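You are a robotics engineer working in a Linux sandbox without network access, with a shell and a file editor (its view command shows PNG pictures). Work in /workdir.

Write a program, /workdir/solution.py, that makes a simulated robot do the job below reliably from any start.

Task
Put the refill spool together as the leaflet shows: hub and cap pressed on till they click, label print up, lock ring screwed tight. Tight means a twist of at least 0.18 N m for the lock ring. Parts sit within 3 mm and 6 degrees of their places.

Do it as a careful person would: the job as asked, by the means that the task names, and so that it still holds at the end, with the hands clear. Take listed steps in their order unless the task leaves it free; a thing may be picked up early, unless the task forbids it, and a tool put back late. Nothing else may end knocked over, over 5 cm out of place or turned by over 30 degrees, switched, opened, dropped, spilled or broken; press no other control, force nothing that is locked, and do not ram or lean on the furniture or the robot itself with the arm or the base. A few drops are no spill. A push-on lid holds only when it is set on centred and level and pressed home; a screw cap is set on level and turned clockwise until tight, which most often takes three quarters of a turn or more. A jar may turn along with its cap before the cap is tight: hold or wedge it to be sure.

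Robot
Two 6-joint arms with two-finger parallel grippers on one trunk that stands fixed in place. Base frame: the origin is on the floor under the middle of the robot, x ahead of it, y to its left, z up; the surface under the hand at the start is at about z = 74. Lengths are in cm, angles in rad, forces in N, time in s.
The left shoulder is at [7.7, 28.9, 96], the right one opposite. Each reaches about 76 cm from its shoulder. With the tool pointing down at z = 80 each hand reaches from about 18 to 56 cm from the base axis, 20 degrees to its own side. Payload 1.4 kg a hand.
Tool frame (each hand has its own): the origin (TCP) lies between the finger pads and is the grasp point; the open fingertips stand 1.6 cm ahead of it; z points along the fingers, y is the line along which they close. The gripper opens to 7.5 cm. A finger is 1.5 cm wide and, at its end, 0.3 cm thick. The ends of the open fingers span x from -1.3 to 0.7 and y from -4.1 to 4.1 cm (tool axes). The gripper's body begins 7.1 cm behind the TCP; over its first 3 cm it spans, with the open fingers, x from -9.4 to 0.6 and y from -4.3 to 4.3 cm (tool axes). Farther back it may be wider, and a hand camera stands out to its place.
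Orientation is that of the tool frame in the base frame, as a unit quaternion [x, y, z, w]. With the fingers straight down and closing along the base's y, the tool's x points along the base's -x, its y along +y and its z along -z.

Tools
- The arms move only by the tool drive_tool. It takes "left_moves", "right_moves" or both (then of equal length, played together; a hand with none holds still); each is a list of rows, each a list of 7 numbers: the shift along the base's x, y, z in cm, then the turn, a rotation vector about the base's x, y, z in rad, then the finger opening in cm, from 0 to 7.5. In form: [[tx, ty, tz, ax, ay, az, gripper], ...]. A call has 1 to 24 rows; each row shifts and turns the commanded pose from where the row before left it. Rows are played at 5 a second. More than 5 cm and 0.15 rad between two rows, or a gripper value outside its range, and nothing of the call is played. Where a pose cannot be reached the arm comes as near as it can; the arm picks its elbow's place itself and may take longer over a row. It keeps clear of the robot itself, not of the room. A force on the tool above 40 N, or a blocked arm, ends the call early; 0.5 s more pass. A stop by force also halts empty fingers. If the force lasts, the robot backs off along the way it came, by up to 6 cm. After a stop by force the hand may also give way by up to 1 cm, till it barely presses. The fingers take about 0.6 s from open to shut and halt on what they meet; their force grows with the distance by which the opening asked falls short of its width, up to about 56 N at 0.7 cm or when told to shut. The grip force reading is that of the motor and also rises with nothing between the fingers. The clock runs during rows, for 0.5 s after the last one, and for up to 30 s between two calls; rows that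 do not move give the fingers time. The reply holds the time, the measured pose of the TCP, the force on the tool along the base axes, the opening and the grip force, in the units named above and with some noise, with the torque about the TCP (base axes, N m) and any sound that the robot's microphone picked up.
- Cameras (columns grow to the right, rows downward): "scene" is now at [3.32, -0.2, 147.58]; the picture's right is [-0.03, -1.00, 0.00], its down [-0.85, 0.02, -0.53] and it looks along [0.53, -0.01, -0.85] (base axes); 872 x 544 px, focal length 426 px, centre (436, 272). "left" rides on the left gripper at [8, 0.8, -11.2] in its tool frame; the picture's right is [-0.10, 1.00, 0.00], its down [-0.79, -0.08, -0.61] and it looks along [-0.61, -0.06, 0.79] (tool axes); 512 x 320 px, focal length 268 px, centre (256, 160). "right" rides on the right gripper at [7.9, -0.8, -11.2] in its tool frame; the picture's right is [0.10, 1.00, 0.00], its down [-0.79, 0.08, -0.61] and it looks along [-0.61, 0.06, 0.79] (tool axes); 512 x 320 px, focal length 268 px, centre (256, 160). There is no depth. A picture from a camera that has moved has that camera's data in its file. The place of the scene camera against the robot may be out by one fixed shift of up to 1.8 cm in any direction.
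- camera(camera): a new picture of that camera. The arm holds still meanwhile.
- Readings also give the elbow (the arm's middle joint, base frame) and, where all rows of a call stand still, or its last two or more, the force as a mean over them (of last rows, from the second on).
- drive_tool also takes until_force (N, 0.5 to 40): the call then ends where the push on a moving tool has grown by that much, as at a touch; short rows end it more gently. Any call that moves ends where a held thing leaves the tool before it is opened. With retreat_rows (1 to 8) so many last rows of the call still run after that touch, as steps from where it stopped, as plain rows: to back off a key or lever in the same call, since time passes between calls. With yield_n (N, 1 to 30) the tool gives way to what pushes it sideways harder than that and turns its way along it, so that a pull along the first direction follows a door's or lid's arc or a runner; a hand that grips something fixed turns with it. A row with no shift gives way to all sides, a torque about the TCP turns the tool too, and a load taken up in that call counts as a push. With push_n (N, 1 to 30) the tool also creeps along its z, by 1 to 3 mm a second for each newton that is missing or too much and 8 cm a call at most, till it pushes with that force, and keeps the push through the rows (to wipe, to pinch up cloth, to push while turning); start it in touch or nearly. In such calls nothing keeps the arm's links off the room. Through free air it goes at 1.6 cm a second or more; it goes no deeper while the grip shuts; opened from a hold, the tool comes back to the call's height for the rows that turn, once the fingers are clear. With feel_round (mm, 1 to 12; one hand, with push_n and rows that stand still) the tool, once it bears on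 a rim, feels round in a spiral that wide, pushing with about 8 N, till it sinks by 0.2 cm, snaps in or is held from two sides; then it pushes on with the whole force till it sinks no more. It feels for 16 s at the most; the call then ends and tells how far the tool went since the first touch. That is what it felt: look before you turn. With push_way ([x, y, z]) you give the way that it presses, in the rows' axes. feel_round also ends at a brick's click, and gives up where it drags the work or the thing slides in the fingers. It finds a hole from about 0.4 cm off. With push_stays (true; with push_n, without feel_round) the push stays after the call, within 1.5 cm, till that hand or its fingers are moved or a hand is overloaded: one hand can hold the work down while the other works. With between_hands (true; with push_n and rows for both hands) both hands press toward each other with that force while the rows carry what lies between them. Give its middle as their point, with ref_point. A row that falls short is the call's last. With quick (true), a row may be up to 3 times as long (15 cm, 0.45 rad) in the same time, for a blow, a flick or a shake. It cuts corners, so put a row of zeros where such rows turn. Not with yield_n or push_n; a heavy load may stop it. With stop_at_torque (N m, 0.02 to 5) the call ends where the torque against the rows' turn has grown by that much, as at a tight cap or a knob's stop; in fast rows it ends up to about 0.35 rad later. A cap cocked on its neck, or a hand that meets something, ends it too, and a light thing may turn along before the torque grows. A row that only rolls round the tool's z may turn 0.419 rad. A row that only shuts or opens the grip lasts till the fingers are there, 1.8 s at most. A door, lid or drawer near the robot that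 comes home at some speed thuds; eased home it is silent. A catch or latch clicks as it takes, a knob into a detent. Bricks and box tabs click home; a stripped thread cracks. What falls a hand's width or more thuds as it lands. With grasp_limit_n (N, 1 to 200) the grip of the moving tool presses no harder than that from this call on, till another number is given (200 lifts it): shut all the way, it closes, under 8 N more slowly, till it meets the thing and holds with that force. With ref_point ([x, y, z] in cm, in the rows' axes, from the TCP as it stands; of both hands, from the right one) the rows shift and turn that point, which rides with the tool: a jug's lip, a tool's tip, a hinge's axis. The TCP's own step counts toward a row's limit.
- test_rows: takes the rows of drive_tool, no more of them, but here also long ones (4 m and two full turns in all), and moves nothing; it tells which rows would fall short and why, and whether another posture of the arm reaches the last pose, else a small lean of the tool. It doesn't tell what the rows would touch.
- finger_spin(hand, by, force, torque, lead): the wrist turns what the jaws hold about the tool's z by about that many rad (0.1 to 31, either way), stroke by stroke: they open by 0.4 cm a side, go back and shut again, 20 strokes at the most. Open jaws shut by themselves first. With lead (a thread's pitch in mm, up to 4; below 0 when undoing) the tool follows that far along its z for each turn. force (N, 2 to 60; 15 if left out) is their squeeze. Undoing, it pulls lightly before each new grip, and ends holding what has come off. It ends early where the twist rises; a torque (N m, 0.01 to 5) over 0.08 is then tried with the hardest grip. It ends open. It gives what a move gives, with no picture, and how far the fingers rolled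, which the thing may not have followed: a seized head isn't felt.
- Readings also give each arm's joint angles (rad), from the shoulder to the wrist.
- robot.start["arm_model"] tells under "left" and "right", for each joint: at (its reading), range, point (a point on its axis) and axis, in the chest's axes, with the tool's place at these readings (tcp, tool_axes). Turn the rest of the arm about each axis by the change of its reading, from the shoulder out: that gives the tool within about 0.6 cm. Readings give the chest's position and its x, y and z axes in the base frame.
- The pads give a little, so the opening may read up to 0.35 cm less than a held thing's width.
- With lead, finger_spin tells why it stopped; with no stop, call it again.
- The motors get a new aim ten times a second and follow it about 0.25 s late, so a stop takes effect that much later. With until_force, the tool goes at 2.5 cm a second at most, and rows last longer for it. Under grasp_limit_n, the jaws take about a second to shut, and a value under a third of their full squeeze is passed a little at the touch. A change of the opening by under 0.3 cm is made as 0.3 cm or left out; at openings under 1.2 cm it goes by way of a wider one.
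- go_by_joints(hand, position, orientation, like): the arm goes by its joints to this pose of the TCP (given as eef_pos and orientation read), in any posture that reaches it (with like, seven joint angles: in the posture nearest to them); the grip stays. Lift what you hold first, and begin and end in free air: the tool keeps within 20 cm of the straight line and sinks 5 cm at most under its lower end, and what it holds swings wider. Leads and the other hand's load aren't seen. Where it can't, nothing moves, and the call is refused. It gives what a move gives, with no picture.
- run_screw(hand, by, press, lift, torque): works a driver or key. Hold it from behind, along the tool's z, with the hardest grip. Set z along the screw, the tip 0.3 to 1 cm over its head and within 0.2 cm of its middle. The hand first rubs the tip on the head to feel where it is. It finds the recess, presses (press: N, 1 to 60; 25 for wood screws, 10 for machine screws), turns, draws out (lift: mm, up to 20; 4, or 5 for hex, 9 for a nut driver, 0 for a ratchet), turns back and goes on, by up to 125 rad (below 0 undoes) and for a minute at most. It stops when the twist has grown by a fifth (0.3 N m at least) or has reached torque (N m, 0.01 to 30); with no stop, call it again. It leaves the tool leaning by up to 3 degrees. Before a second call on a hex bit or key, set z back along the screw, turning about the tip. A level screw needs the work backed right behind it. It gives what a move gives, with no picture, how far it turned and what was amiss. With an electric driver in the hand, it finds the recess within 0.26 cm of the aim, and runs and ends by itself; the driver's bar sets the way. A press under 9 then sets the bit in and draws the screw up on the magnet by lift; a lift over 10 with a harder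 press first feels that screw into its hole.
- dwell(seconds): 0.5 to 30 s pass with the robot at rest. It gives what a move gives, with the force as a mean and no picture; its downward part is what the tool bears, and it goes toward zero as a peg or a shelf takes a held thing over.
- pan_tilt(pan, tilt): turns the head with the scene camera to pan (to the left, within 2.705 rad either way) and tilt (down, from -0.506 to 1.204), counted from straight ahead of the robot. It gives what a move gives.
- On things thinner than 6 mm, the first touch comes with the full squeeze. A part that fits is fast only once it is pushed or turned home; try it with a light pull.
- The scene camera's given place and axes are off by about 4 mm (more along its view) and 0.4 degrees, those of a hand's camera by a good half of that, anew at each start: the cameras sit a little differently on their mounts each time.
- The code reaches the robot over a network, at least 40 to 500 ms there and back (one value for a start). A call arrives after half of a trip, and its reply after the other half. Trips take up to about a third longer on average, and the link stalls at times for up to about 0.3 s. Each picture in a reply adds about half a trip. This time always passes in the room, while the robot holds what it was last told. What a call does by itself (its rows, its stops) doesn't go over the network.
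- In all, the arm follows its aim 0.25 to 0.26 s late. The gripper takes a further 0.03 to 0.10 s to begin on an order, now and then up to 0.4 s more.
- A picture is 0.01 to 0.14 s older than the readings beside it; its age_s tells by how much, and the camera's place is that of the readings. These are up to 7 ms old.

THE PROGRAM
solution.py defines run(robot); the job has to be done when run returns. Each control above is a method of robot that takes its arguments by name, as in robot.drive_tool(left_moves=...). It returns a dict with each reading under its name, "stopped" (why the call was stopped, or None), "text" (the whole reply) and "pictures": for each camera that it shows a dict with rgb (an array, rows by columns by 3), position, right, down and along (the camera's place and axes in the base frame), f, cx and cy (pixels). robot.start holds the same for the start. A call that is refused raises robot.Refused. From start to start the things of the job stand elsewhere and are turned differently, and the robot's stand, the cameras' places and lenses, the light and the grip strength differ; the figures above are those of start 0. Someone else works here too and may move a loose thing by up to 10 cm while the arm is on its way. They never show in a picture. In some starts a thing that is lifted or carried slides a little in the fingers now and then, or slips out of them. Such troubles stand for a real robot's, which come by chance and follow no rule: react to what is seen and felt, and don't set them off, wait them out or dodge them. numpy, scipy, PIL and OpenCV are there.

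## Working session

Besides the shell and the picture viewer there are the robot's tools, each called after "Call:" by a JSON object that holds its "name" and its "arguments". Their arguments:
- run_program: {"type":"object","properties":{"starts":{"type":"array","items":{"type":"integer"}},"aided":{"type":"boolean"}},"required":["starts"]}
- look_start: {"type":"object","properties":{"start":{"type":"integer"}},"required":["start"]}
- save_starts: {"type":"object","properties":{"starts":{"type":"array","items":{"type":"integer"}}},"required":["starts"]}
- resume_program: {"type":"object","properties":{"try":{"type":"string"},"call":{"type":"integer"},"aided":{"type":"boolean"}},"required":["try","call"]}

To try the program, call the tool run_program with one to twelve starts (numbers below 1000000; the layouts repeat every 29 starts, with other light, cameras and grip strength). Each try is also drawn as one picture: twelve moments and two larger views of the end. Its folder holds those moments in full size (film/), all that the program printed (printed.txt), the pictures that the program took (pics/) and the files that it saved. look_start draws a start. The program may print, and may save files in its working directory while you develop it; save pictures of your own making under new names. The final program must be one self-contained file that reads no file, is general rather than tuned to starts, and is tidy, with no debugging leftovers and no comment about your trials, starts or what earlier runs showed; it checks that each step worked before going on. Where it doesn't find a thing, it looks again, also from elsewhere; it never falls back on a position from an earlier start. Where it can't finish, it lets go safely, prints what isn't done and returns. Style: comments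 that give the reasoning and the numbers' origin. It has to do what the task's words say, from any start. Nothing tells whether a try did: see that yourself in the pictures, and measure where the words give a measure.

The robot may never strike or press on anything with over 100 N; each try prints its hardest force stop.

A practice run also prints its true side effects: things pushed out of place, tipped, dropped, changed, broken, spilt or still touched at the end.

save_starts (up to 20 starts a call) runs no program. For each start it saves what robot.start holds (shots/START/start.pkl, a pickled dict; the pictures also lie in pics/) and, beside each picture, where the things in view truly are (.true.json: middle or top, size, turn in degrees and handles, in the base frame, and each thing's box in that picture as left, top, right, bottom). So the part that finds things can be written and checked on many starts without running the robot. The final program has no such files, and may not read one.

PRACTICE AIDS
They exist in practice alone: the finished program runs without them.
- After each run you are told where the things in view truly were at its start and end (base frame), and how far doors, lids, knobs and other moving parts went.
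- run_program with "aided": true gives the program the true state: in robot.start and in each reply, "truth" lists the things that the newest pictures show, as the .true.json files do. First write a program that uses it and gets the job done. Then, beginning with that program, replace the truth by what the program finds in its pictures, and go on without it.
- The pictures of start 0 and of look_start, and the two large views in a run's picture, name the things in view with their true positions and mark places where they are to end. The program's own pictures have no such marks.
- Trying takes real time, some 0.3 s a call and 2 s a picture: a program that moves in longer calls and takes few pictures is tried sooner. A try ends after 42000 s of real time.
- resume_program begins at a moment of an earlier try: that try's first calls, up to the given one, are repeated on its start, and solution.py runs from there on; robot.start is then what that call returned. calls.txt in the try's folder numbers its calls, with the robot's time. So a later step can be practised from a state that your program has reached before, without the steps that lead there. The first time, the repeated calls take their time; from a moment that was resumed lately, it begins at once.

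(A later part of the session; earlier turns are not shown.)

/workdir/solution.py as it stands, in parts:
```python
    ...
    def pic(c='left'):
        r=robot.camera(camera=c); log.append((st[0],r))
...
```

View /tmp/z9.png

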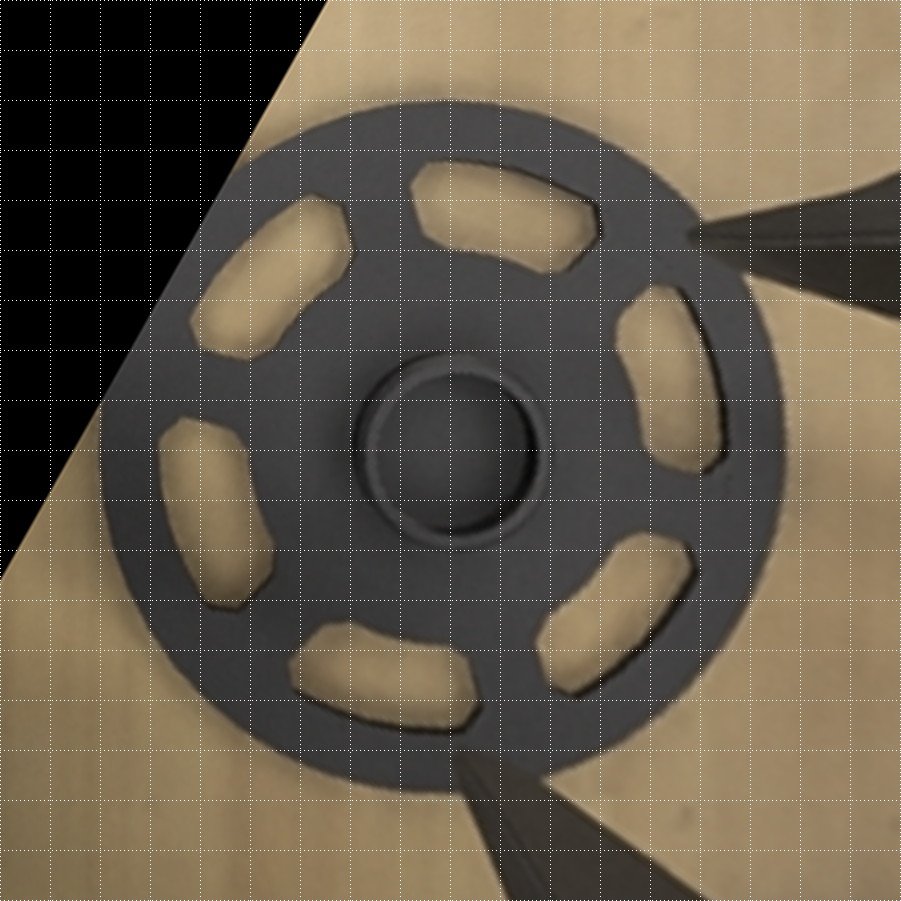

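```bash
cd /workdir; cat > src/10_geom.py <<'E'
import cv2
import numpy as np
from scipy.spatial.transform import Rotation

UP = np.array([0., 0., 1.])


def unit(v):
    v = np.asarray(v, float)
    return v / np.maximum(np.linalg.norm(v, axis=-1, keepdims=True), 1e-9)


def turn(rotvec):
    return Rotation.from_rotvec(np.array(rotvec, float)).as_matrix()


def rotvec(R):
    return Rotation.from_matrix(R).as_rotvec()


def swing(a, b):
    """The smallest rotation that takes direction a to direction b."""
    a, b = unit(a), unit(b)
    axis = np.cross(a, b)
    return turn(unit(axis) * np.arctan2(np.linalg.norm(axis), a @ b))


def angle(a, b):
    return float(np.arccos(np.clip(unit(a) @ unit(b), -1, 1)))


def wrap(a, period=2 * np.pi):
    return (a + period / 2) % period - period / 2


def heading(a):
    return np.array([np.cos(a), np.sin(a), 0.])


class Pose:
    """A rigid placement; A @ B chains two of them, A(points) places points."""

    def __init__(self, p=(0, 0, 0), R=None):
        self.p = np.array(p, float)
        self.R = np.eye(3) if R is None else np.array(R, float)

    def __matmul__(self, other):
        return Pose(self(other.p), self.R @ other.R)

    def __call__(self, points):
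        return np.asarray(points, float) @ self.R.T + self.p

    @property
    def inv(self):
        return Pose(-self.p @ self.R, self.R.T)

    @property
    def axis(self):
        return self.R[:, 2]

    @property
    def spin(self):
        return float(np.arctan2(self.R[1, 0], self.R[0, 0]))

    def moved(self, shift):
        return Pose(self.p + shift, self.R)

    def raised(self, height):
        return self.moved(self.axis * height)

    def spun(self, a):
        return Pose(self.p, self.R @ turn(UP * a))
E
cat > dev/vis0.py <<'E'
exec(open('/workdir/src/10_geom.py').read())
def polar(r,a,z): 
    r,a,z=np.broadcast_arrays(r,a,z)
    return np.stack([r*np.cos(a),r*np.sin(a),z],-1)
class Shape:
    def __init__(self,profile,window=None,creases=()):
        self.profile=np.array(profile,float)   # counter-clockwise in (r, z)
        self.window=window; self.creases=creases
    def blocks(self,pts,eye,skip=.06):
        """True where the sight line from pts to eye passes through the solid."""
        d=eye-pts
        hit=np.zeros(len(pts),bool)
        L=np.linalg.norm(d,axis=1)
        P=self.profile
        for (r0,z0),(r1,z1) in zip(P,np.roll(P,-1,0)):
            if r0==0 and r1==0: continue
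            if z0==z1:
                t=(z0-pts[:,2])/d[:,2]
                q=pts+t[:,None]*d
                r=np.hypot(q[:,0],q[:,1])
                h=(t*L>skip)&(t<1)&(r>=min(r0,r1))&(r<=max(r0,r1))
                if self.window is not None and max(r0,r1)>6: h&=~self.in_window(q)
                hit|=h
            else:
                k=(r1-r0)/(z1-z0); ra=r0+k*(pts[:,2]-z0); rd=k*d[:,2]
                a=d[:,0]**2+d[:,1]**2-rd**2; b=pts[:,0]*d[:,0]+pts[:,1]*d[:,1]-ra*rd; c=pts[:,0]**2+pts[:,1]**2-ra**2
                disc=b*b-a*c; s=np.sqrt(np.maximum(disc,0)); a=np.where(abs(a)<1e-9,1e-9,a)
                for t in ((-b-s)/a,(-b+s)/a):
                    z=pts[:,2]+t*d[:,2]
                    hit|=(disc>0)&(t*L>skip)&(t<1)&(z>=min(z0,z1))&(z<=max(z0,z1))
        return hit
    def in_window(self,q,margin=0):
        r=np.hypot(q[...,0],q[...,1]); a=abs(wrap(np.arctan2(q[...,1],q[...,0])-np.pi/6,np.pi/3))
        w=self.window
        return a<np.interp(r,w[:,0],w[:,1],left=-1,right=-1)
    def edges(self,eye,step=.3):
        """points, tangents, outward directions, group ids"""
        P=self.profile; D=unit(np.roll(P,-1,0)-P); N=np.c_[D[:,1],-D[:,0]]
        out=[]
        for k,(r,z) in enumerate(P):
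            if r==0 or D[k-1,0]*D[k,1]-D[k-1,1]*D[k,0]<=0: continue
            a=np.linspace(0,2*np.pi,int(np.clip(2*np.pi*r/step,48,120)),endpoint=False)
            X=polar(r,a,z); n0=polar(N[k-1,0],a,N[k-1,1]); n1=polar(N[k,0],a,N[k,1])
            f0=((eye-X)*n0).sum(1)>0; f1=((eye-X)*n1).sum(1)>0
            keep=(f0!=f1)|(f0&(k in self.creases))
            out.append((X[keep],polar(1,a+np.pi/2,0)[keep],unit(n0+n1)[keep],np.where(f0!=f1,k,k+100)[keep]))
        rho=np.hypot(*eye[:2]); b=np.arctan2(eye[1],eye[0])
        for k,((r0,z0),(r1,z1)) in enumerate(zip(P,np.roll(P,-1,0))):
            if r0==r1 and z1-z0>.5 and rho>r0*1.05:
                z=np.arange(z0+.1,z1-.05,.15)
                for s in (-1,1):
                    a=b+s*np.arccos(r0/rho)
                    out.append((polar(r0,a,z),np.tile(UP,(len(z),1)),polar(1,a,0*z),np.full(len(z),200+k)))
        if self.window is not None:
            w=self.window
            ring=np.r_[w*[1,-1],w[::-1]]
            for j,(A,B) in enumerate(zip(ring,np.roll(ring,-1,0))):
                n=max(1,int(np.linalg.norm(polar(*A,0)-polar(*B,0))/.3))
                t=(np.arange(n)+.5)[:,None]/n
                for c in np.arange(6)*np.pi/3+np.pi/6:
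                    q=A+t*(B-A); q2=A+(t+.01)*(B-A)
                    X=polar(q[:,0],q[:,1]+c,0); T=unit(polar(q2[:,0],q2[:,1]+c,0)-X); n_=np.cross(UP,T)
                    front=((eye-X)*n_).sum(1)>0
                    X[:,2]=np.where(front,0,.4)
                    out.append((X,T,unit(n_+np.where(front,-1,1)[:,None]*UP),np.full(n,300+j)))
        X,T,O,G=(np.concatenate(x) for x in zip(*out))
        ok=~self.blocks(X+.03*O,eye)
        return X[ok],T[ok],O[ok],G[ok]
class View:
    def __init__(s,pic):
        s.rgb=pic['rgb'].astype(np.float32)
        u,_,v=np.linalg.svd(np.c_[pic['right'],pic['down'],pic['along']])
        s.pose=Pose(pic['position'],u@v); s.f=pic['f']; s.c=np.array([pic['cx'],pic['cy']])-.5
        s.free=np.ones(s.rgb.shape[:2],np.float32)
    def project(s,X):
        c=(X-s.pose.p)@s.pose.R
        return s.f*c[...,:2]/c[...,2:]+s.c
    def sample(s,img,uv):
        uv=uv.astype(np.float32)
        sh=uv.shape[:-1]; uv=uv.reshape(sh[0],-1,2)
        o=cv2.remap(img,uv[...,0],uv[...,1],cv2.INTER_LINEAR,borderMode=cv2.BORDER_CONSTANT)
        return o.reshape(sh+img.shape[2:])
def measure(view,shape,pose,reach):
    X,T,O,G=shape.edges(pose.inv(view.pose.p))
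    W=pose(X); uv=view.project(W)
    t=unit(view.project(pose(X+.01*T))-uv); n=np.c_[t[:,1],-t[:,0]]
    n*=np.sign(((view.project(pose(X+.01*O))-uv)*n).sum(1))[:,None]
    s=np.arange(-reach-1,reach+1.01,.5)
    pts=uv[:,None,None]+s[None,:,None,None]*n[:,None,None]+np.array([-1,0,1])[None,None,:,None]*t[:,None,None]
    ok=view.sample(view.free,pts).min((1,2))>.99
    prof=view.sample(view.rgb,pts).mean(2)
    g=np.linalg.norm(prof[:,3:]-prof[:,:-3],axis=-1); sg=(s[3:]+s[:-3])/2
    sc=g*np.exp(-.5*(sg/reach)**2); sc[:,[0,-1]]=0
    sc[:,1:-1]*=(g[:,1:-1]>=g[:,2:])&(g[:,1:-1]>=g[:,:-2])
    k=np.clip(sc.argmax(1),1,len(sg)-2); i=np.arange(len(k))
    a,b,c=g[i,k-1],g[i,k],g[i,k+1]
    off=sg[k]+.5*np.clip(.5*(a-c)/np.minimum(a-2*b+c,-1e-6),-.5,.5)
    ok&=sc.max(1)>3
    return X[ok],(uv+off[:,None]*n)[ok],n[ok],np.minimum(b/25,1)[ok],G[ok]
def fit(view,shape,pose,reaches=(10,6,4,2.5,2,2),sp=(3,3,3),sr=(.2,.2,.5)):
    p0=pose
    for reach in reaches:
        X,uv,n,w,G=measure(view,shape,pose,reach)
        for it in range(4):
            W=pose(X); c=(W-view.pose.p)@view.pose.R
            r=((uv-view.project(W))*n).sum(1)
            g=(np.c_[n,-(n*c[:,:2]).sum(1)/c[:,2]]*view.f/c[:,2:])@view.pose.R.T
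            J=np.c_[g,np.cross(W-pose.p,g)]
            sc=max(.4,reach/5)
            ww=w/(1+(r/sc)**2)**2/.5**2
            L=np.diag(1/np.r_[sp,sr]**2)
            e=np.r_[p0.p-pose.p,rotvec(p0.R@pose.R.T)]
            d=np.linalg.solve(J.T@(J*ww[:,None])+L,J.T@(ww*r)+L@e)
            pose=Pose(pose.p+d[:3],turn(d[3:])@pose.R)
    return pose,(X,uv,n,w,G,r)
def draw(view,shape,pose,scale=4,pad=15):
    X,T,O,G=shape.edges(pose.inv(view.pose.p)); uv=view.project(pose(X))
    lo=np.maximum(uv.min(0)-pad,0).astype(int); hi=np.minimum(uv.max(0)+pad,view.rgb.shape[1::-1]).astype(int)
    im=cv2.resize(view.rgb[lo[1]:hi[1],lo[0]:hi[0]].astype(np.uint8),None,fx=scale,fy=scale,interpolation=cv2.INTER_CUBIC)
    for q,g in zip(uv,G): cv2.circle(im,tuple(np.round(((q-lo+.5)*scale-.5)*4).astype(int)),4,(0,255,0) if not 100<=g<200 else (0,255,255),-1,cv2.LINE_AA,2)
    return im
E
cat > /tmp/b.py <<'E'
exec(open('/workdir/dev/vis0.py').read())
import pickle
from PIL import Image
log=pickle.load(open('runs/005_start7/log.pkl','rb'))
win=np.array([[4.0,15],[4.4,21],[5.35,21],[5.8,16.5]])*[1,np.pi/180]
LF=Shape([(0,0),(7,0),(7,.4),(1.95,.4),(1.95,1.05),(1.8,1.2),(1.6,1.2),(1.6,.4),(0,.4)],win)
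LF0=Shape([(0,0),(7,0),(7,.4),(0,.4)],win)
truth=Pose([45.8,11.7,74],turn(UP*np.radians(-74)))
acc={}
for k,(st,r) in enumerate(log[:-7]):
    v=View(r['pictures']['left'])
    pose,(X,uv,n,w,G,res)=fit(v,LF0,truth)
    tool=Pose(st['left_eef_pos'],Rotation.from_quat(st['left_orientation']).as_matrix())
    C=truth@pose.inv
    mount=tool.inv@v.pose
    print(k,np.round(tool.p,2),'tcp err',np.round(C(tool.p)-tool.p,2),'rot',np.round(np.degrees(rotvec(C.R)),2),'res',np.round(np.median(abs(res)),2),np.round(mount.p,2),np.round(st['left_joint angles'],3)[[0,1,3,4,5,6]] if 0 else np.round(np.array(st['left_joint angles'])[[0,1,3,4,5,6]],3))
    for g in set(G): acc.setdefault(int(g),[]).append(np.median(res[G==g]))
    if k==30: Image.fromarray(draw(v,LF,pose)).save('/tmp/z.png')
print({g:round(float(np.mean(x)),2) for g,x in sorted(acc.items())})
E
python3 /tmp/b.py
```

```text
0 [46.15 12.09 84.34] tcp err [-0.41  0.1   0.31] rot [-0.34 -1.53  0.45] res 0.12 [  7.94   0.82 -11.23] [0.417 0.93  1.014 1.189 1.567 0.007]
1 [46.3  11.98 84.3 ] tcp err [-0.39  0.08  0.26] rot [-0.36 -1.58  0.28] res 0.11 [  7.96   0.86 -11.27] [0.417 0.939 0.998 1.196 1.567 0.007]
2 [46.38 11.99 84.33] tcp err [-0.41  0.08  0.27] rot [-0.31 -1.48  0.31] res 0.11 [  7.95   0.81 -11.28] [0.417 0.942 0.99  1.199 1.567 0.007]
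3 [46.45 11.99 84.35] tcp err [-0.44  0.05  0.29] rot [-0.42 -1.56  0.18] res 0.12 [  7.92   0.85 -11.27] [0.417 0.949 0.979 1.208 1.567 0.007]
4 [46.53 11.89 84.32] tcp err [-0.43  0.06  0.27] rot [-0.33 -1.51  0.28] res 0.12 [  7.95   0.89 -11.25] [0.417 0.955 0.97  1.21  1.567 0.007]
5 [46.53 11.9  84.33] tcp err [-0.43  0.08  0.27] rot [-0.28 -1.45  0.41] res 0.12 [  7.92   0.85 -11.26] [0.417 0.955 0.972 1.208 1.567 0.005]
6 [46.42 11.94 84.22] tcp err [-0.43  0.09  0.28] rot [-0.34 -1.45  0.2 ] res 0.11 [  7.96   0.86 -11.23] [0.419 0.953 0.977 1.206 1.567 0.005]
7 [46.18 12.04 84.  ] tcp err [-0.44  0.11  0.26] rot [-0.28 -1.42  0.22] res 0.11 [  7.93   0.83 -11.22] [0.419 0.953 0.99  1.203 1.567 0.005]
8 [45.97 12.14 83.75] tcp err [-0.43  0.11  0.25] rot [-0.28 -1.43  0.28] res 0.13 [  7.95   0.84 -11.24] [0.419 0.951 1.004 1.199 1.567 0.005]
9 [45.82 12.19 83.58] tcp err [-0.43  0.12  0.24] rot [-0.23 -1.43  0.19] res 0.12 [  7.96   0.83 -11.24] [0.419 0.951 1.011 1.197 1.567 0.005]
10 [45.6  12.49 83.4 ] tcp err [-0.51 -0.02  0.24] rot [-0.28 -1.53  0.23] res 0.12 [  7.93   0.83 -11.23] [ 0.415  0.944  1.033  1.187  1.567 -0.002]
11 [45.57 12.34 83.4 ] tcp err [-0.45  0.08  0.23] rot [-0.22 -1.47  0.36] res 0.12 [  7.95   0.86 -11.25] [0.419 0.942 1.033 1.187 1.567 0.   ]
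12 [45.57 12.34 83.41] tcp err [-0.44  0.09  0.23] rot [-0.23 -1.44  0.42] res 0.13 [  7.94   0.85 -11.25] [0.419 0.944 1.033 1.187 1.567 0.   ]
13 [45.62 12.3  83.48] tcp err [-0.42  0.1   0.22] rot [-0.27 -1.52  0.41] res 0.14 [  7.98   0.85 -11.22] [0.419 0.944 1.03  1.189 1.567 0.   ]
14 [45.7  12.14 83.57] tcp err [-0.43  0.12  0.24] rot [-0.27 -1.54  0.29] res 0.12 [  7.91   0.83 -11.26] [0.422 0.944 1.025 1.189 1.567 0.   ]
15 [45.9  12.02 84.18] tcp err [-0.45  0.05  0.23] rot [-0.24 -1.4   0.37] res 0.13 [  7.96   0.79 -11.22] [0.422 0.944 1.    1.206 1.567 0.002]
16 [45.87 11.94 84.15] tcp err [-0.42  0.07  0.26] rot [-0.27 -1.44  0.32] res 0.13 [  7.98   0.83 -11.23] [0.424 0.944 1.    1.206 1.567 0.002]
17 [45.91 11.92 84.1 ] tcp err [-0.43  0.1   0.28] rot [-0.26 -1.45  0.29] res 0.12 [  7.97   0.81 -11.22] [0.424 0.944 1.002 1.203 1.567 0.002]
18 [45.93 11.89 84.1 ] tcp err [-0.43  0.09  0.3 ] rot [-0.26 -1.44  0.18] res 0.12 [  7.95   0.83 -11.2 ] [0.424 0.944 1.002 1.201 1.567 0.002]
19 [45.83 11.93 83.85] tcp err [-0.44  0.11  0.26] rot [-0.31 -1.44  0.24] res 0.11 [  7.97   0.82 -11.22] [0.424 0.944 1.014 1.194 1.567 0.002]
20 [46.35 11.8  81.77] tcp err [-0.51 -0.01  0.31] rot [-0.32 -1.53  0.24] res 0.14 [  7.97   0.86 -11.23] [0.422 0.958 1.065 1.103 1.567 0.002]
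21 [46.31 11.8  79.63] tcp err [-0.52  0.04  0.28] rot [-0.31 -1.6   0.12] res 0.13 [  7.95   0.83 -11.24] [0.422 0.993 1.089 1.052 1.567 0.003]
22 [45.65 12.06 83.04] tcp err [-0.45  0.05  0.19] rot [-0.32 -1.56  0.15] res 0.12 [  7.91   0.85 -11.24] [0.424 0.962 1.016 1.19  1.567 0.002]
23 [45.89 11.94 83.46] tcp err [-0.45  0.02  0.21] rot [-0.28 -1.42  0.11] res 0.13 [  7.97   0.82 -11.27] [0.424 0.958 1.002 1.197 1.567 0.002]
24 [46.37 11.74 81.87] tcp err [-0.49 -0.    0.34] rot [-0.39 -1.57  0.01] res 0.14 [  7.97   0.84 -11.19] [0.424 0.958 1.061 1.105 1.567 0.003]
25 [46.06 11.8  79.64] tcp err [-0.5   0.09  0.29] rot [-0.39 -1.56  0.05] res 0.13 [  7.91   0.82 -11.23] [0.424 0.983 1.108 1.042 1.567 0.003]
26 [45.49 12.05 82.98] tcp err [-0.42  0.04  0.06] rot [-0.26 -1.45  0.35] res 0.12 [  7.95   0.85 -11.28] [0.426 0.953 1.031 1.18  1.567 0.003]
27 [45.8  11.95 83.55] tcp err [-0.47 -0.    0.25] rot [-0.29 -1.44  0.18] res 0.12 [  7.96   0.87 -11.24] [0.424 0.951 1.011 1.194 1.567 0.003]
28 [45.93 12.21 81.48] tcp err [-0.26  0.34  0.24] rot [-0.24 -1.37  0.64] res 0.13 [  7.99   0.83 -11.24] [ 0.483  0.918  1.157  1.082  1.569 -0.707]
29 [45.77 11.95 81.3 ] tcp err [-0.53 -0.4   0.25] rot [-0.12 -1.7  -0.19] res 0.12 [  7.9    0.79 -11.26] [0.358 0.922 1.159 1.084 1.571 0.745]
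30 [45.88 12.22 81.55] tcp err [-0.64  0.27  0.27] rot [-0.5  -1.53 -0.07] res 0.14 [  7.94   0.84 -11.22] [0.422 0.668 1.587 0.6   1.581 0.012]
31 [46.12 12.04 82.68] tcp err [-0.25 -0.01  0.2 ] rot [-0.1  -1.89  0.19] res 0.12 [  7.89   0.85 -11.31] [0.422 1.225 0.555 1.518 1.576 0.007]
32 [45.62 12.24 81.24] tcp err [-0.51  0.14  0.22] rot [-0.18 -1.53  0.58] res 0.12 [  7.91   0.86 -11.23] [0.422 0.942 1.117 1.08  1.576 0.007]
{1: 0.04, 2: -0.04, 300: -0.16, 301: -0.81, 302: -1.15, 303: -0.18, 304: -1.25, 305: -0.73, 306: -0.09, 307: -0.03}
```

View /tmp/z.png

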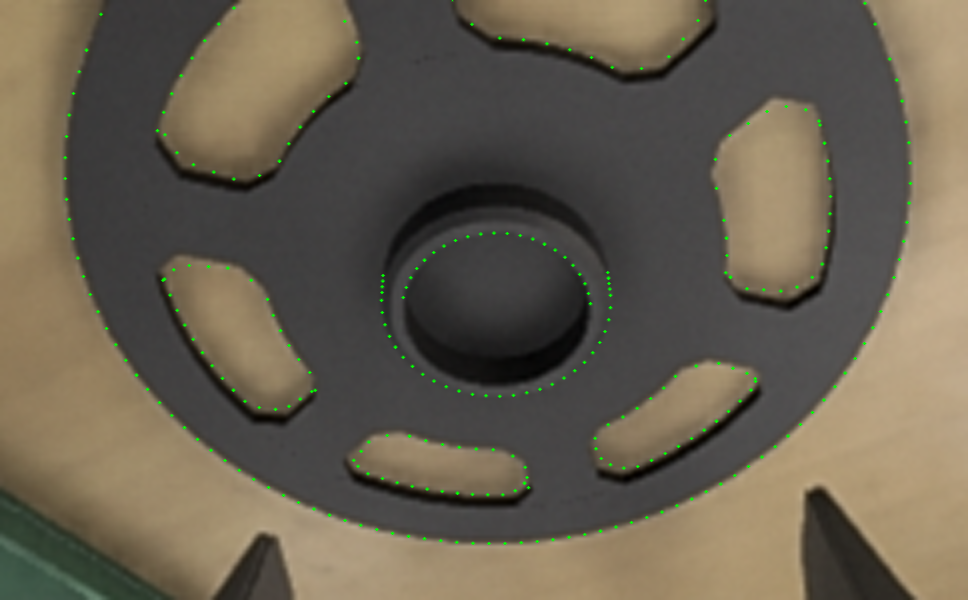

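```bash
cd /workdir; cat > /tmp/b.py <<'E'
exec(open('/workdir/dev/vis0.py').read())
import pickle,json
from PIL import Image,ImageDraw
names=['lower flange','upper flange','refill hub','filament refill','label ring','lock ring','desiccant cartridge','hub cap']
W=Image.new('RGB',(29*58,16*58))
for i in range(29):
    s=pickle.load(open(f'shots/{i}/start.pkl','rb'))
    line=[]
    for c in ('scene','left','right'):
        im=s['pictures'][c]['rgb']; hsv=cv2.cvtColor(im,cv2.COLOR_RGB2HSV_FULL).astype(float)
        v=View(s['pictures'][c])
        g=np.stack(np.meshgrid(np.arange(24,40,1.),np.arange(-50,50,1.),74.),-1).reshape(-1,3)
        uv=v.project(g); px=v.sample(v.rgb,uv[:,None])[:,0]; px=px[(px[:,0]>px[:,2]*1.1)&(px[:,0]>70)&(px[:,0]>px[:,1])]
        m=np.median(px,0); line.append(f'{m[1]:.0f} {m[0]/m[1]:.2f} {m[2]/m[1]:.2f}')
    print(i,' | '.join(line))
    for j,n in enumerate(names):
        for k,cs in enumerate((('scene',),('left','right'))):
            best=None
            for c in cs:
                for th in json.load(open(f'shots/{i}/pics/000_{c}.true.json'))['things']:
                    if th['name']==n and 'box' in th:
                        b=th['box']; a=(b[2]-b[0])*(b[3]-b[1])
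                        if best is None or a>best[0]: best=(a,c,b)
            if best:
                a,c,b=best
                cx,cy=(b[0]+b[2])/2,(b[1]+b[3])/2; r=max(b[2]-b[0],b[3]-b[1])*.7
                W.paste(Image.fromarray(s['pictures'][c]['rgb']).crop((int(cx-r),int(cy-r),int(cx+r),int(cy+r))).resize((58,58),Image.BICUBIC),(i*58,(2*j+k)*58))
W.save('/tmp/z.png')
E
python3 /tmp/b.py
```

```text
0 150 1.15 0.74 | 171 1.15 0.75 | 181 1.12 0.75
1 160 1.16 0.72 | 142 1.26 0.66 | 177 1.07 0.76
2 131 1.07 0.80 | 128 1.08 0.80 | 132 1.05 0.81
3 137 1.11 0.78 | 162 1.14 0.77 | 148 1.14 0.76
4 167 1.15 0.75 | 185 1.16 0.74 | 161 1.20 0.75
5 190 1.17 0.76 | 150 1.15 0.74 | 163 1.19 0.74
6 141 1.16 0.75 | 136 1.21 0.73 | 150 1.12 0.76
7 151 1.18 0.75 | 134 1.15 0.76 | 156 1.14 0.78
8 153 1.11 0.76 | 165 1.16 0.77 | 134 1.14 0.77
9 133 1.09 0.78 | 148 1.11 0.77 | 147 1.12 0.76
10 163 1.11 0.80 | 214 1.09 0.81 | 181 1.12 0.85
11 169 1.13 0.79 | 195 1.15 0.78 | 159 1.16 0.77
12 134 1.11 0.82 | 135 1.12 0.71 | 145 1.11 0.80
13 159 1.13 0.81 | 173 1.10 0.79 | 173 1.11 0.81
14 128 1.14 0.74 | 148 1.12 0.75 | 144 1.16 0.74
15 115 1.17 0.71 | 124 1.18 0.71 | 160 1.15 0.74
16 137 1.21 0.71 | 157 1.20 0.71 | 137 1.22 0.72
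17 149 1.17 0.72 | 149 1.13 0.74 | 143 1.17 0.72
18 166 1.13 0.77 | 154 1.11 0.73 | 160 1.12 0.77
19 150 1.21 0.73 | 158 1.12 0.78 | 155 1.12 0.76
20 152 1.19 0.70 | 176 1.17 0.72 | 171 1.16 0.71
21 157 1.09 0.76 | 195 1.15 0.77 | 198 1.11 0.76
22 149 1.13 0.74 | 191 1.07 0.77 | 193 1.14 0.76
23 146 1.13 0.74 | 148 1.01 0.80 | 155 1.12 0.77
24 153 1.12 0.74 | 157 1.11 0.75 | 175 1.07 0.76
25 138 1.11 0.78 | 133 1.12 0.76 | 138 1.07 0.82
26 169 1.09 0.76 | 173 1.10 0.77 | 187 1.07 0.80
27 151 1.14 0.77 | 169 1.18 0.76 | 172 1.17 0.76
28 166 1.16 0.72 | 184 1.13 0.76 | 175 1.11 0.80
```

View /tmp/z.png

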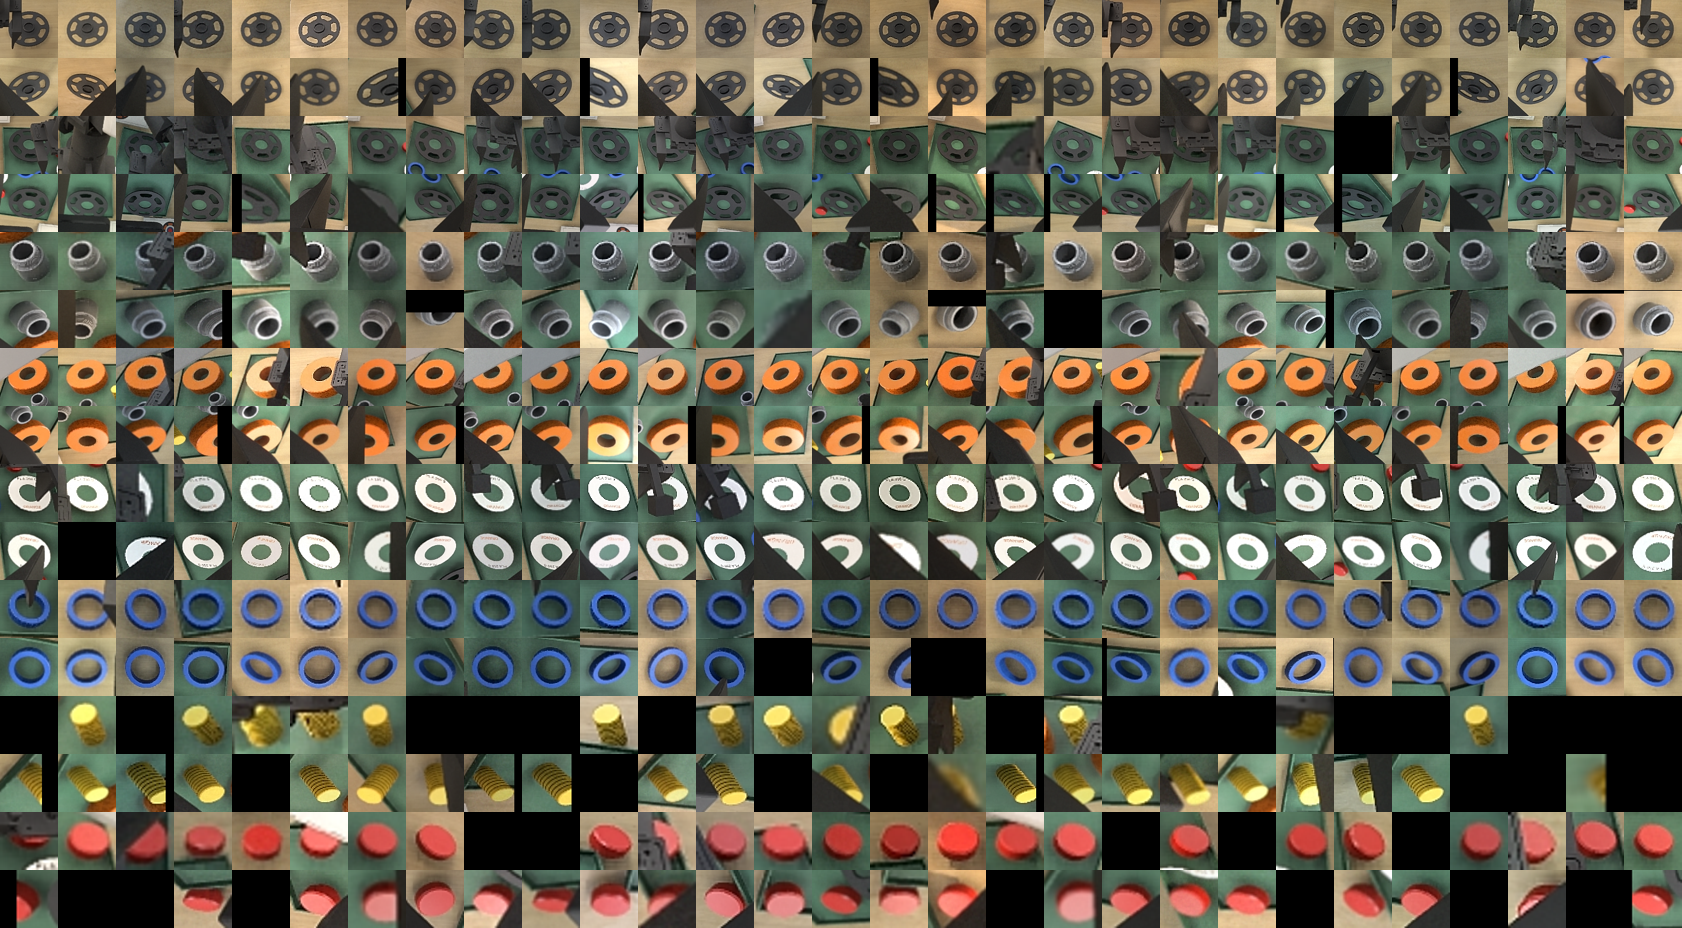

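```bash
cd /workdir
cat > dev/kin0.py <<'E'
class Chain:
    def __init__(s,model,chest):
        k=[i for i,a in enumerate(model['axis']) if np.linalg.norm(a)>.5]
        s.k=k; s.at=np.array(model['at'])[k]; s.lim=np.array(model['range'])[k]
        s.pt=chest(np.array(model['point'])[k]); s.ax=unit(np.array(model['axis'])[k])@chest.R.T
        u,_,v=np.linalg.svd(np.array(model['tool_axes']).T)
        s.tool=chest@Pose(model['tcp'],u@v)
    def fk(s,q):
        R=np.eye(3); t=np.zeros(3); P=[];A=[]
        for a,p,d in zip(s.ax,s.pt,q-s.at):
            P.append(R@p+t);A.append(R@a)
            r=cv2.Rodrigues(a*d)[0]; t=t+R@(p-r@p); R=R@r
        T=Pose(t,R)@s.tool; A=np.array(A)
        return T,np.r_[np.cross(A,T.p-np.array(P)).T,A.T]
    def ik(s,T,q):
        q=q.copy(); W=np.r_[1,1,1,20,20,20.]
        for i in range(40):
            F,J=s.fk(q); e=np.r_[T.p-F.p,rotvec(T.R@F.R.T)]*W; J=J*W[:,None]
            if abs(e).max()<.005: return q
            d=np.linalg.solve(J.T@J+.3*np.eye(6),J.T@e)
            q=np.clip(q+d*min(1,.5/abs(d).max()),*s.lim.T)
        return None
def tool_R(yaw,tilt=0):
    return turn(UP*yaw)@turn([0,-tilt,0])@np.diag([-1.,1,-1])
E
cat > /tmp/b.py <<'E'
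exec(open('/workdir/dev/vis0.py').read());exec(open('/workdir/dev/kin0.py').read())
import pickle
np.set_printoptions(suppress=True,linewidth=150)
s=pickle.load(open('shots/7/start.pkl','rb'))
ch=Chain(s['arm_model']['left'],Pose(s['chest position']))
log=pickle.load(open('runs/005_start7/log.pkl','rb'))
for st,r in log[:34:3]+log[28:33]:
    q=np.array(st['left_joint angles'])[ch.k]; F,J=ch.fk(q)
    tool=Pose(st['left_eef_pos'],Rotation.from_quat(st['left_orientation']).as_matrix())
    print(np.round(F.p-tool.p,2),np.round(np.degrees(rotvec(F.R@tool.R.T)),2))
import re
txt=open('runs/005_start7/printed.txt').read().splitlines()
q=np.array(log[0][0]['left_joint angles'])[ch.k]
for l in txt[:45]:
    a=[np.array(x.split(),float) for x in re.findall(r'\[([^\],]*)\]',l)]
    q1=ch.ik(Pose(a[0],tool_R(-.42)),q); q2=ch.ik(Pose(a[0]+a[1],turn(np.radians(a[2]))@tool_R(-.42)),q)
    print(l[:7],np.round(q2*1000).astype(int),np.round((q1-q2)*1000).astype(int))
E
python3 /tmp/b.py
```

```text
[0.01 0.04 0.02] [ 0.03  0.02 -0.06]
[-0.04  0.02  0.02] [-0.03  0.09  0.05]
[ 0.01 -0.02  0.01] [-0.08 -0.14 -0.06]
[-0.02  0.01 -0.  ] [-0.   -0.01 -0.06]
[-0.02 -0.   -0.03] [-0.05  0.05  0.01]
[ 0.01  0.   -0.04] [-0.01 -0.05  0.06]
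[ 0.    0.03 -0.03] [-0.03  0.01  0.06]
[-0.02  0.05 -0.04] [0.06 0.07 0.01]
[-0.03 -0.01 -0.01] [-0.08 -0.    0.  ]
[-0.02  0.03  0.01] [-0.14  0.08  0.01]
[0.04 0.01 0.04] [-0.13 -0.15  0.02]
[ 0.04  0.03 -0.02] [-0.05  0.03 -0.01]
[-0.    0.06 -0.02] [-0.03  0.1   0.06]
[-0.03  0.02 -0.04] [0.12 0.13 0.03]
[0.04 0.01 0.04] [-0.13 -0.15  0.02]
[ 0.    0.03 -0.01] [-0.09 -0.01  0.07]
[0.05 0.03 0.04] [-0.1  -0.07  0.13]
go [46. [ 418  929 1016 1187 1567    8] [ 5  9 -2  2  4 -5]
zero [4 [ 418  930 1015 1188 1567    8] [ 5  9 -1  1  4 -6]
zero [4 [ 418  930 1014 1188 1567    8] [ 5  9  0  1  4 -5]
ax0 1 [ [ 419  939  999 1194 1567    9] [ 3  7  1  1  3 -7]
ax0 1 [ [ 418  943  991 1198 1567    5] [ 2 11 -5  4  4 -5]
ax0 1 [ [ 418  950  978 1207 1568    6] [ 2 12 -7  2  3 -7]
ax0 1 [ [ 419  956  967 1211 1568    8] [ -1  13 -10   4   3 -10]
ax0 -1  [ 419  953  973 1207 1567    5] [ 1  9 -1  2  4 -6]
ax0 -1  [ 419  955  973 1210 1568    6] [ 1 -2 13 -8  2 -6]
ax0 -1  [ 419  950  994 1200 1568    4] [ 3 -4  7 -5  3 -3]
ax0 -1  [ 419  952 1001 1200 1567    6] [  4 -13  12 -11   3  -3]
ax0 -1  [ 419  952 1009 1198 1567    6] [  5 -21  18 -15   4  -2]
ax1 1 [ [ 419  950 1017 1193 1567    6] [  3 -22  17 -12   4  -4]
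ax1 1 [ [ 417  950 1018 1192 1566    2] [  1 -25  21 -15   5  -4]
ax1 1 [ [ 416  949 1022 1192 1567    2] [ -1 -27  23 -17   4  -6]
ax1 1 [ [ 415  942 1036 1184 1567    0] [ -2 -23  14 -12   4  -7]
ax1 -1  [ 416  945 1031 1189 1568   -1] [  0 -23  14 -14   3  -4]
ax1 -1  [ 419  944 1032 1188 1569    1] [ -1 -19   8 -10   2  -2]
ax1 -1  [ 419  944 1031 1188 1569    1] [  2 -16   2  -8   2   0]
ax1 -1  [ 420  947 1024 1193 1569    1] [  5 -16   4 -10   2   3]
ax1 -1  [ 422  943 1025 1187 1568    0] [ 5 -9 -4 -2  3  7]
ax2 1 [ [ 423  943 1025 1188 1568    1] [  4 -10  -7   3   3   6]
ax2 1 [ [ 425  944 1016 1194 1567    1] [  2 -12  -2   2   3   6]
ax2 1 [ [ 425  944 1015 1194 1567    1] [  2 -12  -6   6   3   6]
ax2 1 [ [ 424  945  997 1210 1566    1] [  3 -15   8  -5   5   6]
ax2 -1  [ 422  945  997 1209 1566    0] [  5 -13  12  -8   4   7]
ax2 -1  [ 424  945  998 1208 1566    0] [  3 -13  16 -13   4   7]
ax2 -1  [ 424  946  998 1206 1567    1] [  3 -12  19 -15   4   6]
ax2 -1  [ 425  945  999 1204 1568    1] [  2 -11  23 -18   3   6]
ax2 -1  [ 425  946 1009 1197 1566    1] [  3 -10  17 -16   4   6]
go [46. [ 423  961 1059 1107 1568    1] [  0   7  21 -13   3   2]
go [46. [ 423  992 1089 1051 1567    4] [  0   3  22 -16   3  -2]
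go [46. [ 424  959 1018 1188 1568    2] [ -1 -21  -4   1   3   1]
wiggle  [ 424  960  999 1199 1568    2] [ -1 -21  15 -10   3   1]
go [46. [ 424  960 1056 1108 1569    2] [ -1   8  23 -15   2   1]
go [46. [ 425  981 1110 1041 1567    3] [-2 14  1 -6  3  0]
go [46. [ 426  953 1033 1179 1568    2] [ -3 -14 -20  10   3   1]
wiggle  [ 425  953 1007 1196 1570    4] [ -2 -15   7  -7   1  -1]
go [46. [ 419  973 1054 1129 1572    8] [  4 -16   6  -4  -1  -5]
go [46. [ 427  981 1047 1134 1569   -7] [ -4 -24  13  -9   1  10]
go [46. [ 421  973 1051 1134 1578   14] [  2 -16   9 -10  -8 -11]
go [46. [ 424  902 1128 1069 1579    7] [ -1  55 -67  55  -8  -4]
go [46. [ 423  943 1118 1080 1577    7] [ -1  15 -58  45  -6  -4]
go [46. [ 423  942 1120 1079 1577    8] [  0  15 -60  46  -6  -5]
go [46. [ 423  943 1118 1080 1577    7] [ -1  15 -58  45  -6  -4]
```

```bash
cd /workdir; cat src/10_geom.py dev/kin0.py > solution.py; cat >> solution.py <<'E'
import pickle
def run(robot):
    st=[robot.start]; log=[]; rng=np.random.default_rng(int(abs(robot.start['left_eef_pos'][1])*100))
    ch={h:Chain(robot.start['arm_model'][h],Pose(robot.start['chest position'])) for h in('left','right')}
    def tool(h): return Pose(st[0][h+'_eef_pos'],Rotation.from_quat(st[0][h+'_orientation']).as_matrix())
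    truth={t['name']:t for t in robot.start['truth']}
    def go(h,T,g=7.5):
        t=tool(h); d=T.p-t.p; w=rotvec(T.R@t.R.T)
        n=int(max(np.linalg.norm(d)/4,np.linalg.norm(w)/.14))+1
        st[0]=robot.drive_tool(**{h+'_moves':[[*map(float,d/n),*map(float,w/n),g]]*n})
    def ok(h,T):
        return ch[h].ik(T,np.array(st[0][h+'_joint angles'])[ch[h].k]) is not None and ch[h].ik(T.moved(.15*(T.p-[6,30 if h=='left' else -30,T.p[2]])/10),np.array(st[0][h+'_joint angles'])[ch[h].k]) is not None
    def pic(c,tag):
        r=robot.camera(camera=c); log.append((tag,c,st[0],r))
        for t in r['truth']: truth[t['name']]=t
    park={h:Pose([25,s*50,98],tool_R(s*.8)) for h,s in(('left',1),('right',-1))}
    for h in park: go(h,park[h])
    pic('scene','scene')
    for h,names in (('left',['lower flange']*9+['refill hub','filament refill','desiccant cartridge']),('right',['upper flange']*9+['label ring','lock ring','hub cap'])):
        base=np.array([6,30 if h=='left' else -30])
        for n in names:
            c=np.array(truth[n]['centre']); b=np.arctan2(*(c[:2]-base)[::-1])
            for k in range(60):
                big='flange' in n
                R=tool_R(b+(rng.uniform(-1.7,1.7) if big else 0),rng.uniform(-.1,.4) if big else k*.02)
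                p=np.r_[c[:2],truth[n]['foot_top_z'][1]+(rng.uniform(7,11) if big else 5)]+np.r_[R[:2,0]*rng.uniform(-1,5),0]+R[:,1]*rng.uniform(-4,4)*big
                if ok(h,Pose(p,R)):
                    t=tool(h)
                    if t.p[2]<84 or not big: go(h,Pose([*t.p[:2],max(t.p[2],87)],t.R))
                    go(h,Pose(p,R)); pic(h,n); break
        t=tool(h); go(h,Pose([*t.p[:2],90],t.R)); go(h,park[h])
    if robot.start['left_eef_pos'][1]>53:
        go('left',Pose([36,8,90],tool_R(0)))
        go('right',Pose([36,-12,93],tool_R(1.57,.6))); pic('right','side')
        go('left',Pose([36,4,90],tool_R(-1.57)),2); pic('right','side')
        go('left',Pose([36,4,90],tool_R(-1.57)),0); pic('right','side')
    pickle.dump(log,open('log.pkl','wb'))
E
```

```text
(no output)
```

Call:
{"name": "run_program", "arguments": {"starts": [10,2,4,15], "aided": true}}

```text
start 10: the program ran to its end; ended at 103 s after 72 calls; force stops 0; side effects: none; picture: runs/006_start10/film.png
truly, at the start (base frame, cm): lower flange middle [50.4, 7.5, 74.6], turned 108.0 degrees; filament refill middle [52.1, 44.7, 76.2], turned 34.0 degrees; upper flange middle [55.3, -19.1, 76.4], turned -88.0 degrees; label ring middle [45.4, -31.4, 76.3], turned -88.0 degrees; desiccant cartridge middle [65.6, 33.9, 76.4], turned -60.0 degrees; refill hub middle [44.1, 29.8, 77.2], turned 34.0 degrees; lock ring middle [41.8, -22.0, 75.1], turned 19.0 degrees; hub cap middle [65.6, -38.4, 75.2], turned -17.0 degrees; refill tray middle [51.7, 38.5, 74.6], turned -94.0 degrees; near end flap middle [40.0, 78.5, 74.1], turned to 150.0 degrees (shut 0.0, open 170.0); flange tray middle [51.4, -24.0, 75.1], turned -88.0 degrees
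truly, at the end (base frame, cm): lower flange middle [50.4, 7.5, 74.6], turned 108.0 degrees; filament refill middle [52.1, 44.7, 76.2], turned 34.0 degrees; upper flange middle [55.3, -19.1, 76.4], turned -88.0 degrees; label ring middle [45.4, -31.4, 76.3], turned -88.0 degrees; desiccant cartridge middle [65.6, 33.9, 76.4], turned -60.0 degrees; refill hub middle [44.1, 29.8, 77.2], turned 34.0 degrees; lock ring middle [41.8, -22.0, 75.1], turned 19.0 degrees; flange tray middle [51.4, -24.0, 75.1], turned -88.0 degrees; refill tray middle [51.7, 38.5, 74.6], turned -94.0 degrees; refill spool leaflet middle [77.5, 5.0, 87.3], turned -89.0 degrees
truly, parts that move: near end flap turns from 0 (shut) to 170 (open) degrees: 150 at the start, 150 to 150 on the way, 150 at the end

start 2: the program ran to its end; ended at 75 s after 64 calls; force stops 0; side effects: none; picture: runs/006_start2/film.png
truly, at the start (base frame, cm): lower flange middle [52.4, 10.8, 74.6], turned -161.0 degrees; filament refill middle [58.6, 48.3, 76.2], turned -88.0 degrees; upper flange middle [61.8, -14.7, 76.4], turned -91.0 degrees; label ring middle [51.4, -26.4, 76.3], turned -91.0 degrees; desiccant cartridge middle [55.4, 37.1, 76.8], turned 105.0 degrees; refill hub middle [45.9, 42.0, 77.2], turned 150.0 degrees; lock ring middle [34.3, -14.8, 74.7], turned -55.0 degrees; hub cap middle [59.9, -30.3, 75.3], turned -148.0 degrees; flange tray middle [57.7, -19.4, 75.1], turned -91.0 degrees; refill tray middle [55.7, 43.7, 74.6], turned -88.0 degrees
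truly, at the end (base frame, cm): lower flange middle [52.4, 10.8, 74.6], turned -161.0 degrees; filament refill middle [58.6, 48.3, 76.2], turned -88.0 degrees; upper flange middle [61.8, -14.7, 76.4], turned -91.0 degrees; label ring middle [51.4, -26.4, 76.3], turned -91.0 degrees; desiccant cartridge middle [55.4, 37.1, 76.8], turned 105.0 degrees; refill hub middle [48.0, 35.3, 77.2], turned 153.0 degrees; lock ring middle [34.3, -14.8, 74.7], turned -55.0 degrees; hub cap middle [59.9, -30.3, 75.3], turned -148.0 degrees; refill tray middle [55.7, 43.7, 74.6], turned -88.0 degrees
truly, parts that move: near end flap turns from 0 (shut) to 170 (open) degrees: 150 at the start, 150 to 150 on the way, 150 at the end

start 4: the program ran to its end; ended at 79 s after 69 calls; force stops 0; side effects: none; picture: runs/006_start4/film.png
truly, at the start (base frame, cm): lower flange middle [50.5, 4.2, 74.6], turned -170.0 degrees; filament refill middle [55.9, 36.7, 76.2], turned -93.0 degrees; upper flange middle [56.7, -29.4, 76.4], turned -97.0 degrees; label ring middle [45.0, -40.0, 76.3], turned -97.0 degrees; desiccant cartridge middle [53.0, 27.1, 76.8], turned 39.0 degrees; refill hub middle [43.3, 30.9, 77.2], turned 178.0 degrees; lock ring middle [40.2, -10.5, 74.7], turned 23.0 degrees; hub cap middle [63.3, -11.7, 74.9], turned 162.0 degrees; refill tray middle [52.7, 32.4, 74.6], turned -93.0 degrees; flange tray middle [52.1, -33.6, 75.1], turned -97.0 degrees
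truly, at the end (base frame, cm): lower flange middle [42.1, 8.1, 74.6], turned -170.0 degrees; filament refill middle [55.9, 36.7, 76.2], turned -93.0 degrees; upper flange middle [56.7, -29.4, 76.4], turned -97.0 degrees; label ring middle [45.0, -40.0, 76.3], turned -97.0 degrees; desiccant cartridge middle [53.0, 27.1, 76.8], turned 39.0 degrees; refill hub middle [43.3, 30.9, 77.2], turned 178.0 degrees; lock ring middle [40.2, -10.5, 74.7], turned 23.0 degrees; hub cap middle [63.3, -11.7, 74.9], turned 162.0 degrees; near end flap middle [40.0, 73.5, 74.1], turned to 150.0 degrees (shut 0.0, open 170.0); flange tray middle [52.1, -33.6, 75.1], turned -97.0 degrees; refill tray middle [52.7, 32.4, 74.6], turned -93.0 degrees
truly, parts that move: near end flap turns from 0 (shut) to 170 (open) degrees: 150 at the start, 150 to 150 on the way, 150 at the end

start 15: the program ran to its end; ended at 73 s after 66 calls; force stops 0; side effects: none; picture: runs/006_start15/film.png
truly, at the start (base frame, cm): lower flange middle [47.1, 1.7, 74.6], turned 178.0 degrees; filament refill middle [57.0, 43.2, 76.2], turned -74.0 degrees; upper flange middle [56.0, -20.7, 76.4], turned -90.0 degrees; label ring middle [45.8, -32.7, 76.3], turned -90.0 degrees; desiccant cartridge middle [51.5, 31.1, 76.8], turned 139.0 degrees; refill hub middle [34.6, 23.7, 76.8], turned -72.0 degrees; lock ring middle [30.1, -16.0, 74.7], turned 46.0 degrees; hub cap middle [66.9, -37.0, 74.9], turned -41.0 degrees; refill tray middle [52.6, 37.4, 74.6], turned -92.0 degrees; flange tray middle [52.0, -25.5, 75.1], turned -90.0 degrees; near end flap middle [40.0, 78.5, 74.1], turned to 150.0 degrees (shut 0.0, open 170.0)
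truly, at the end (base frame, cm): lower flange middle [47.1, 1.7, 74.6], turned 178.0 degrees; filament refill middle [57.0, 43.2, 76.2], turned -74.0 degrees; upper flange middle [56.0, -20.7, 76.4], turned -90.0 degrees; label ring middle [45.8, -32.7, 76.3], turned -90.0 degrees; desiccant cartridge middle [51.5, 31.1, 76.8], turned 139.0 degrees; refill hub middle [33.1, 29.3, 76.8], turned -72.0 degrees; lock ring middle [30.1, -16.0, 74.7], turned 46.0 degrees; hub cap middle [66.9, -37.0, 74.9], turned -41.0 degrees; refill tray middle [52.6, 37.4, 74.6], turned -92.0 degrees; near end flap middle [40.0, 78.5, 74.1], turned to 150.0 degrees (shut 0.0, open 170.0); flange tray middle [52.0, -25.5, 75.1], turned -90.0 degrees
truly, parts that move: near end flap turns from 0 (shut) to 170 (open) degrees: 150 at the start, 150 to 150 on the way, 150 at the end
```

```bash
cd /workdir; ls runs; ls runs/*start10/pics/*.png | tail -4
```

```text
003_start6
004_start6
005_start7
006_start10
006_start15
006_start2
006_start4
runs/006_start10/pics/075_right.png
runs/006_start10/pics/082_right.png
runs/006_start10/pics/085_right.png
runs/006_start10/pics/087_right.png
```

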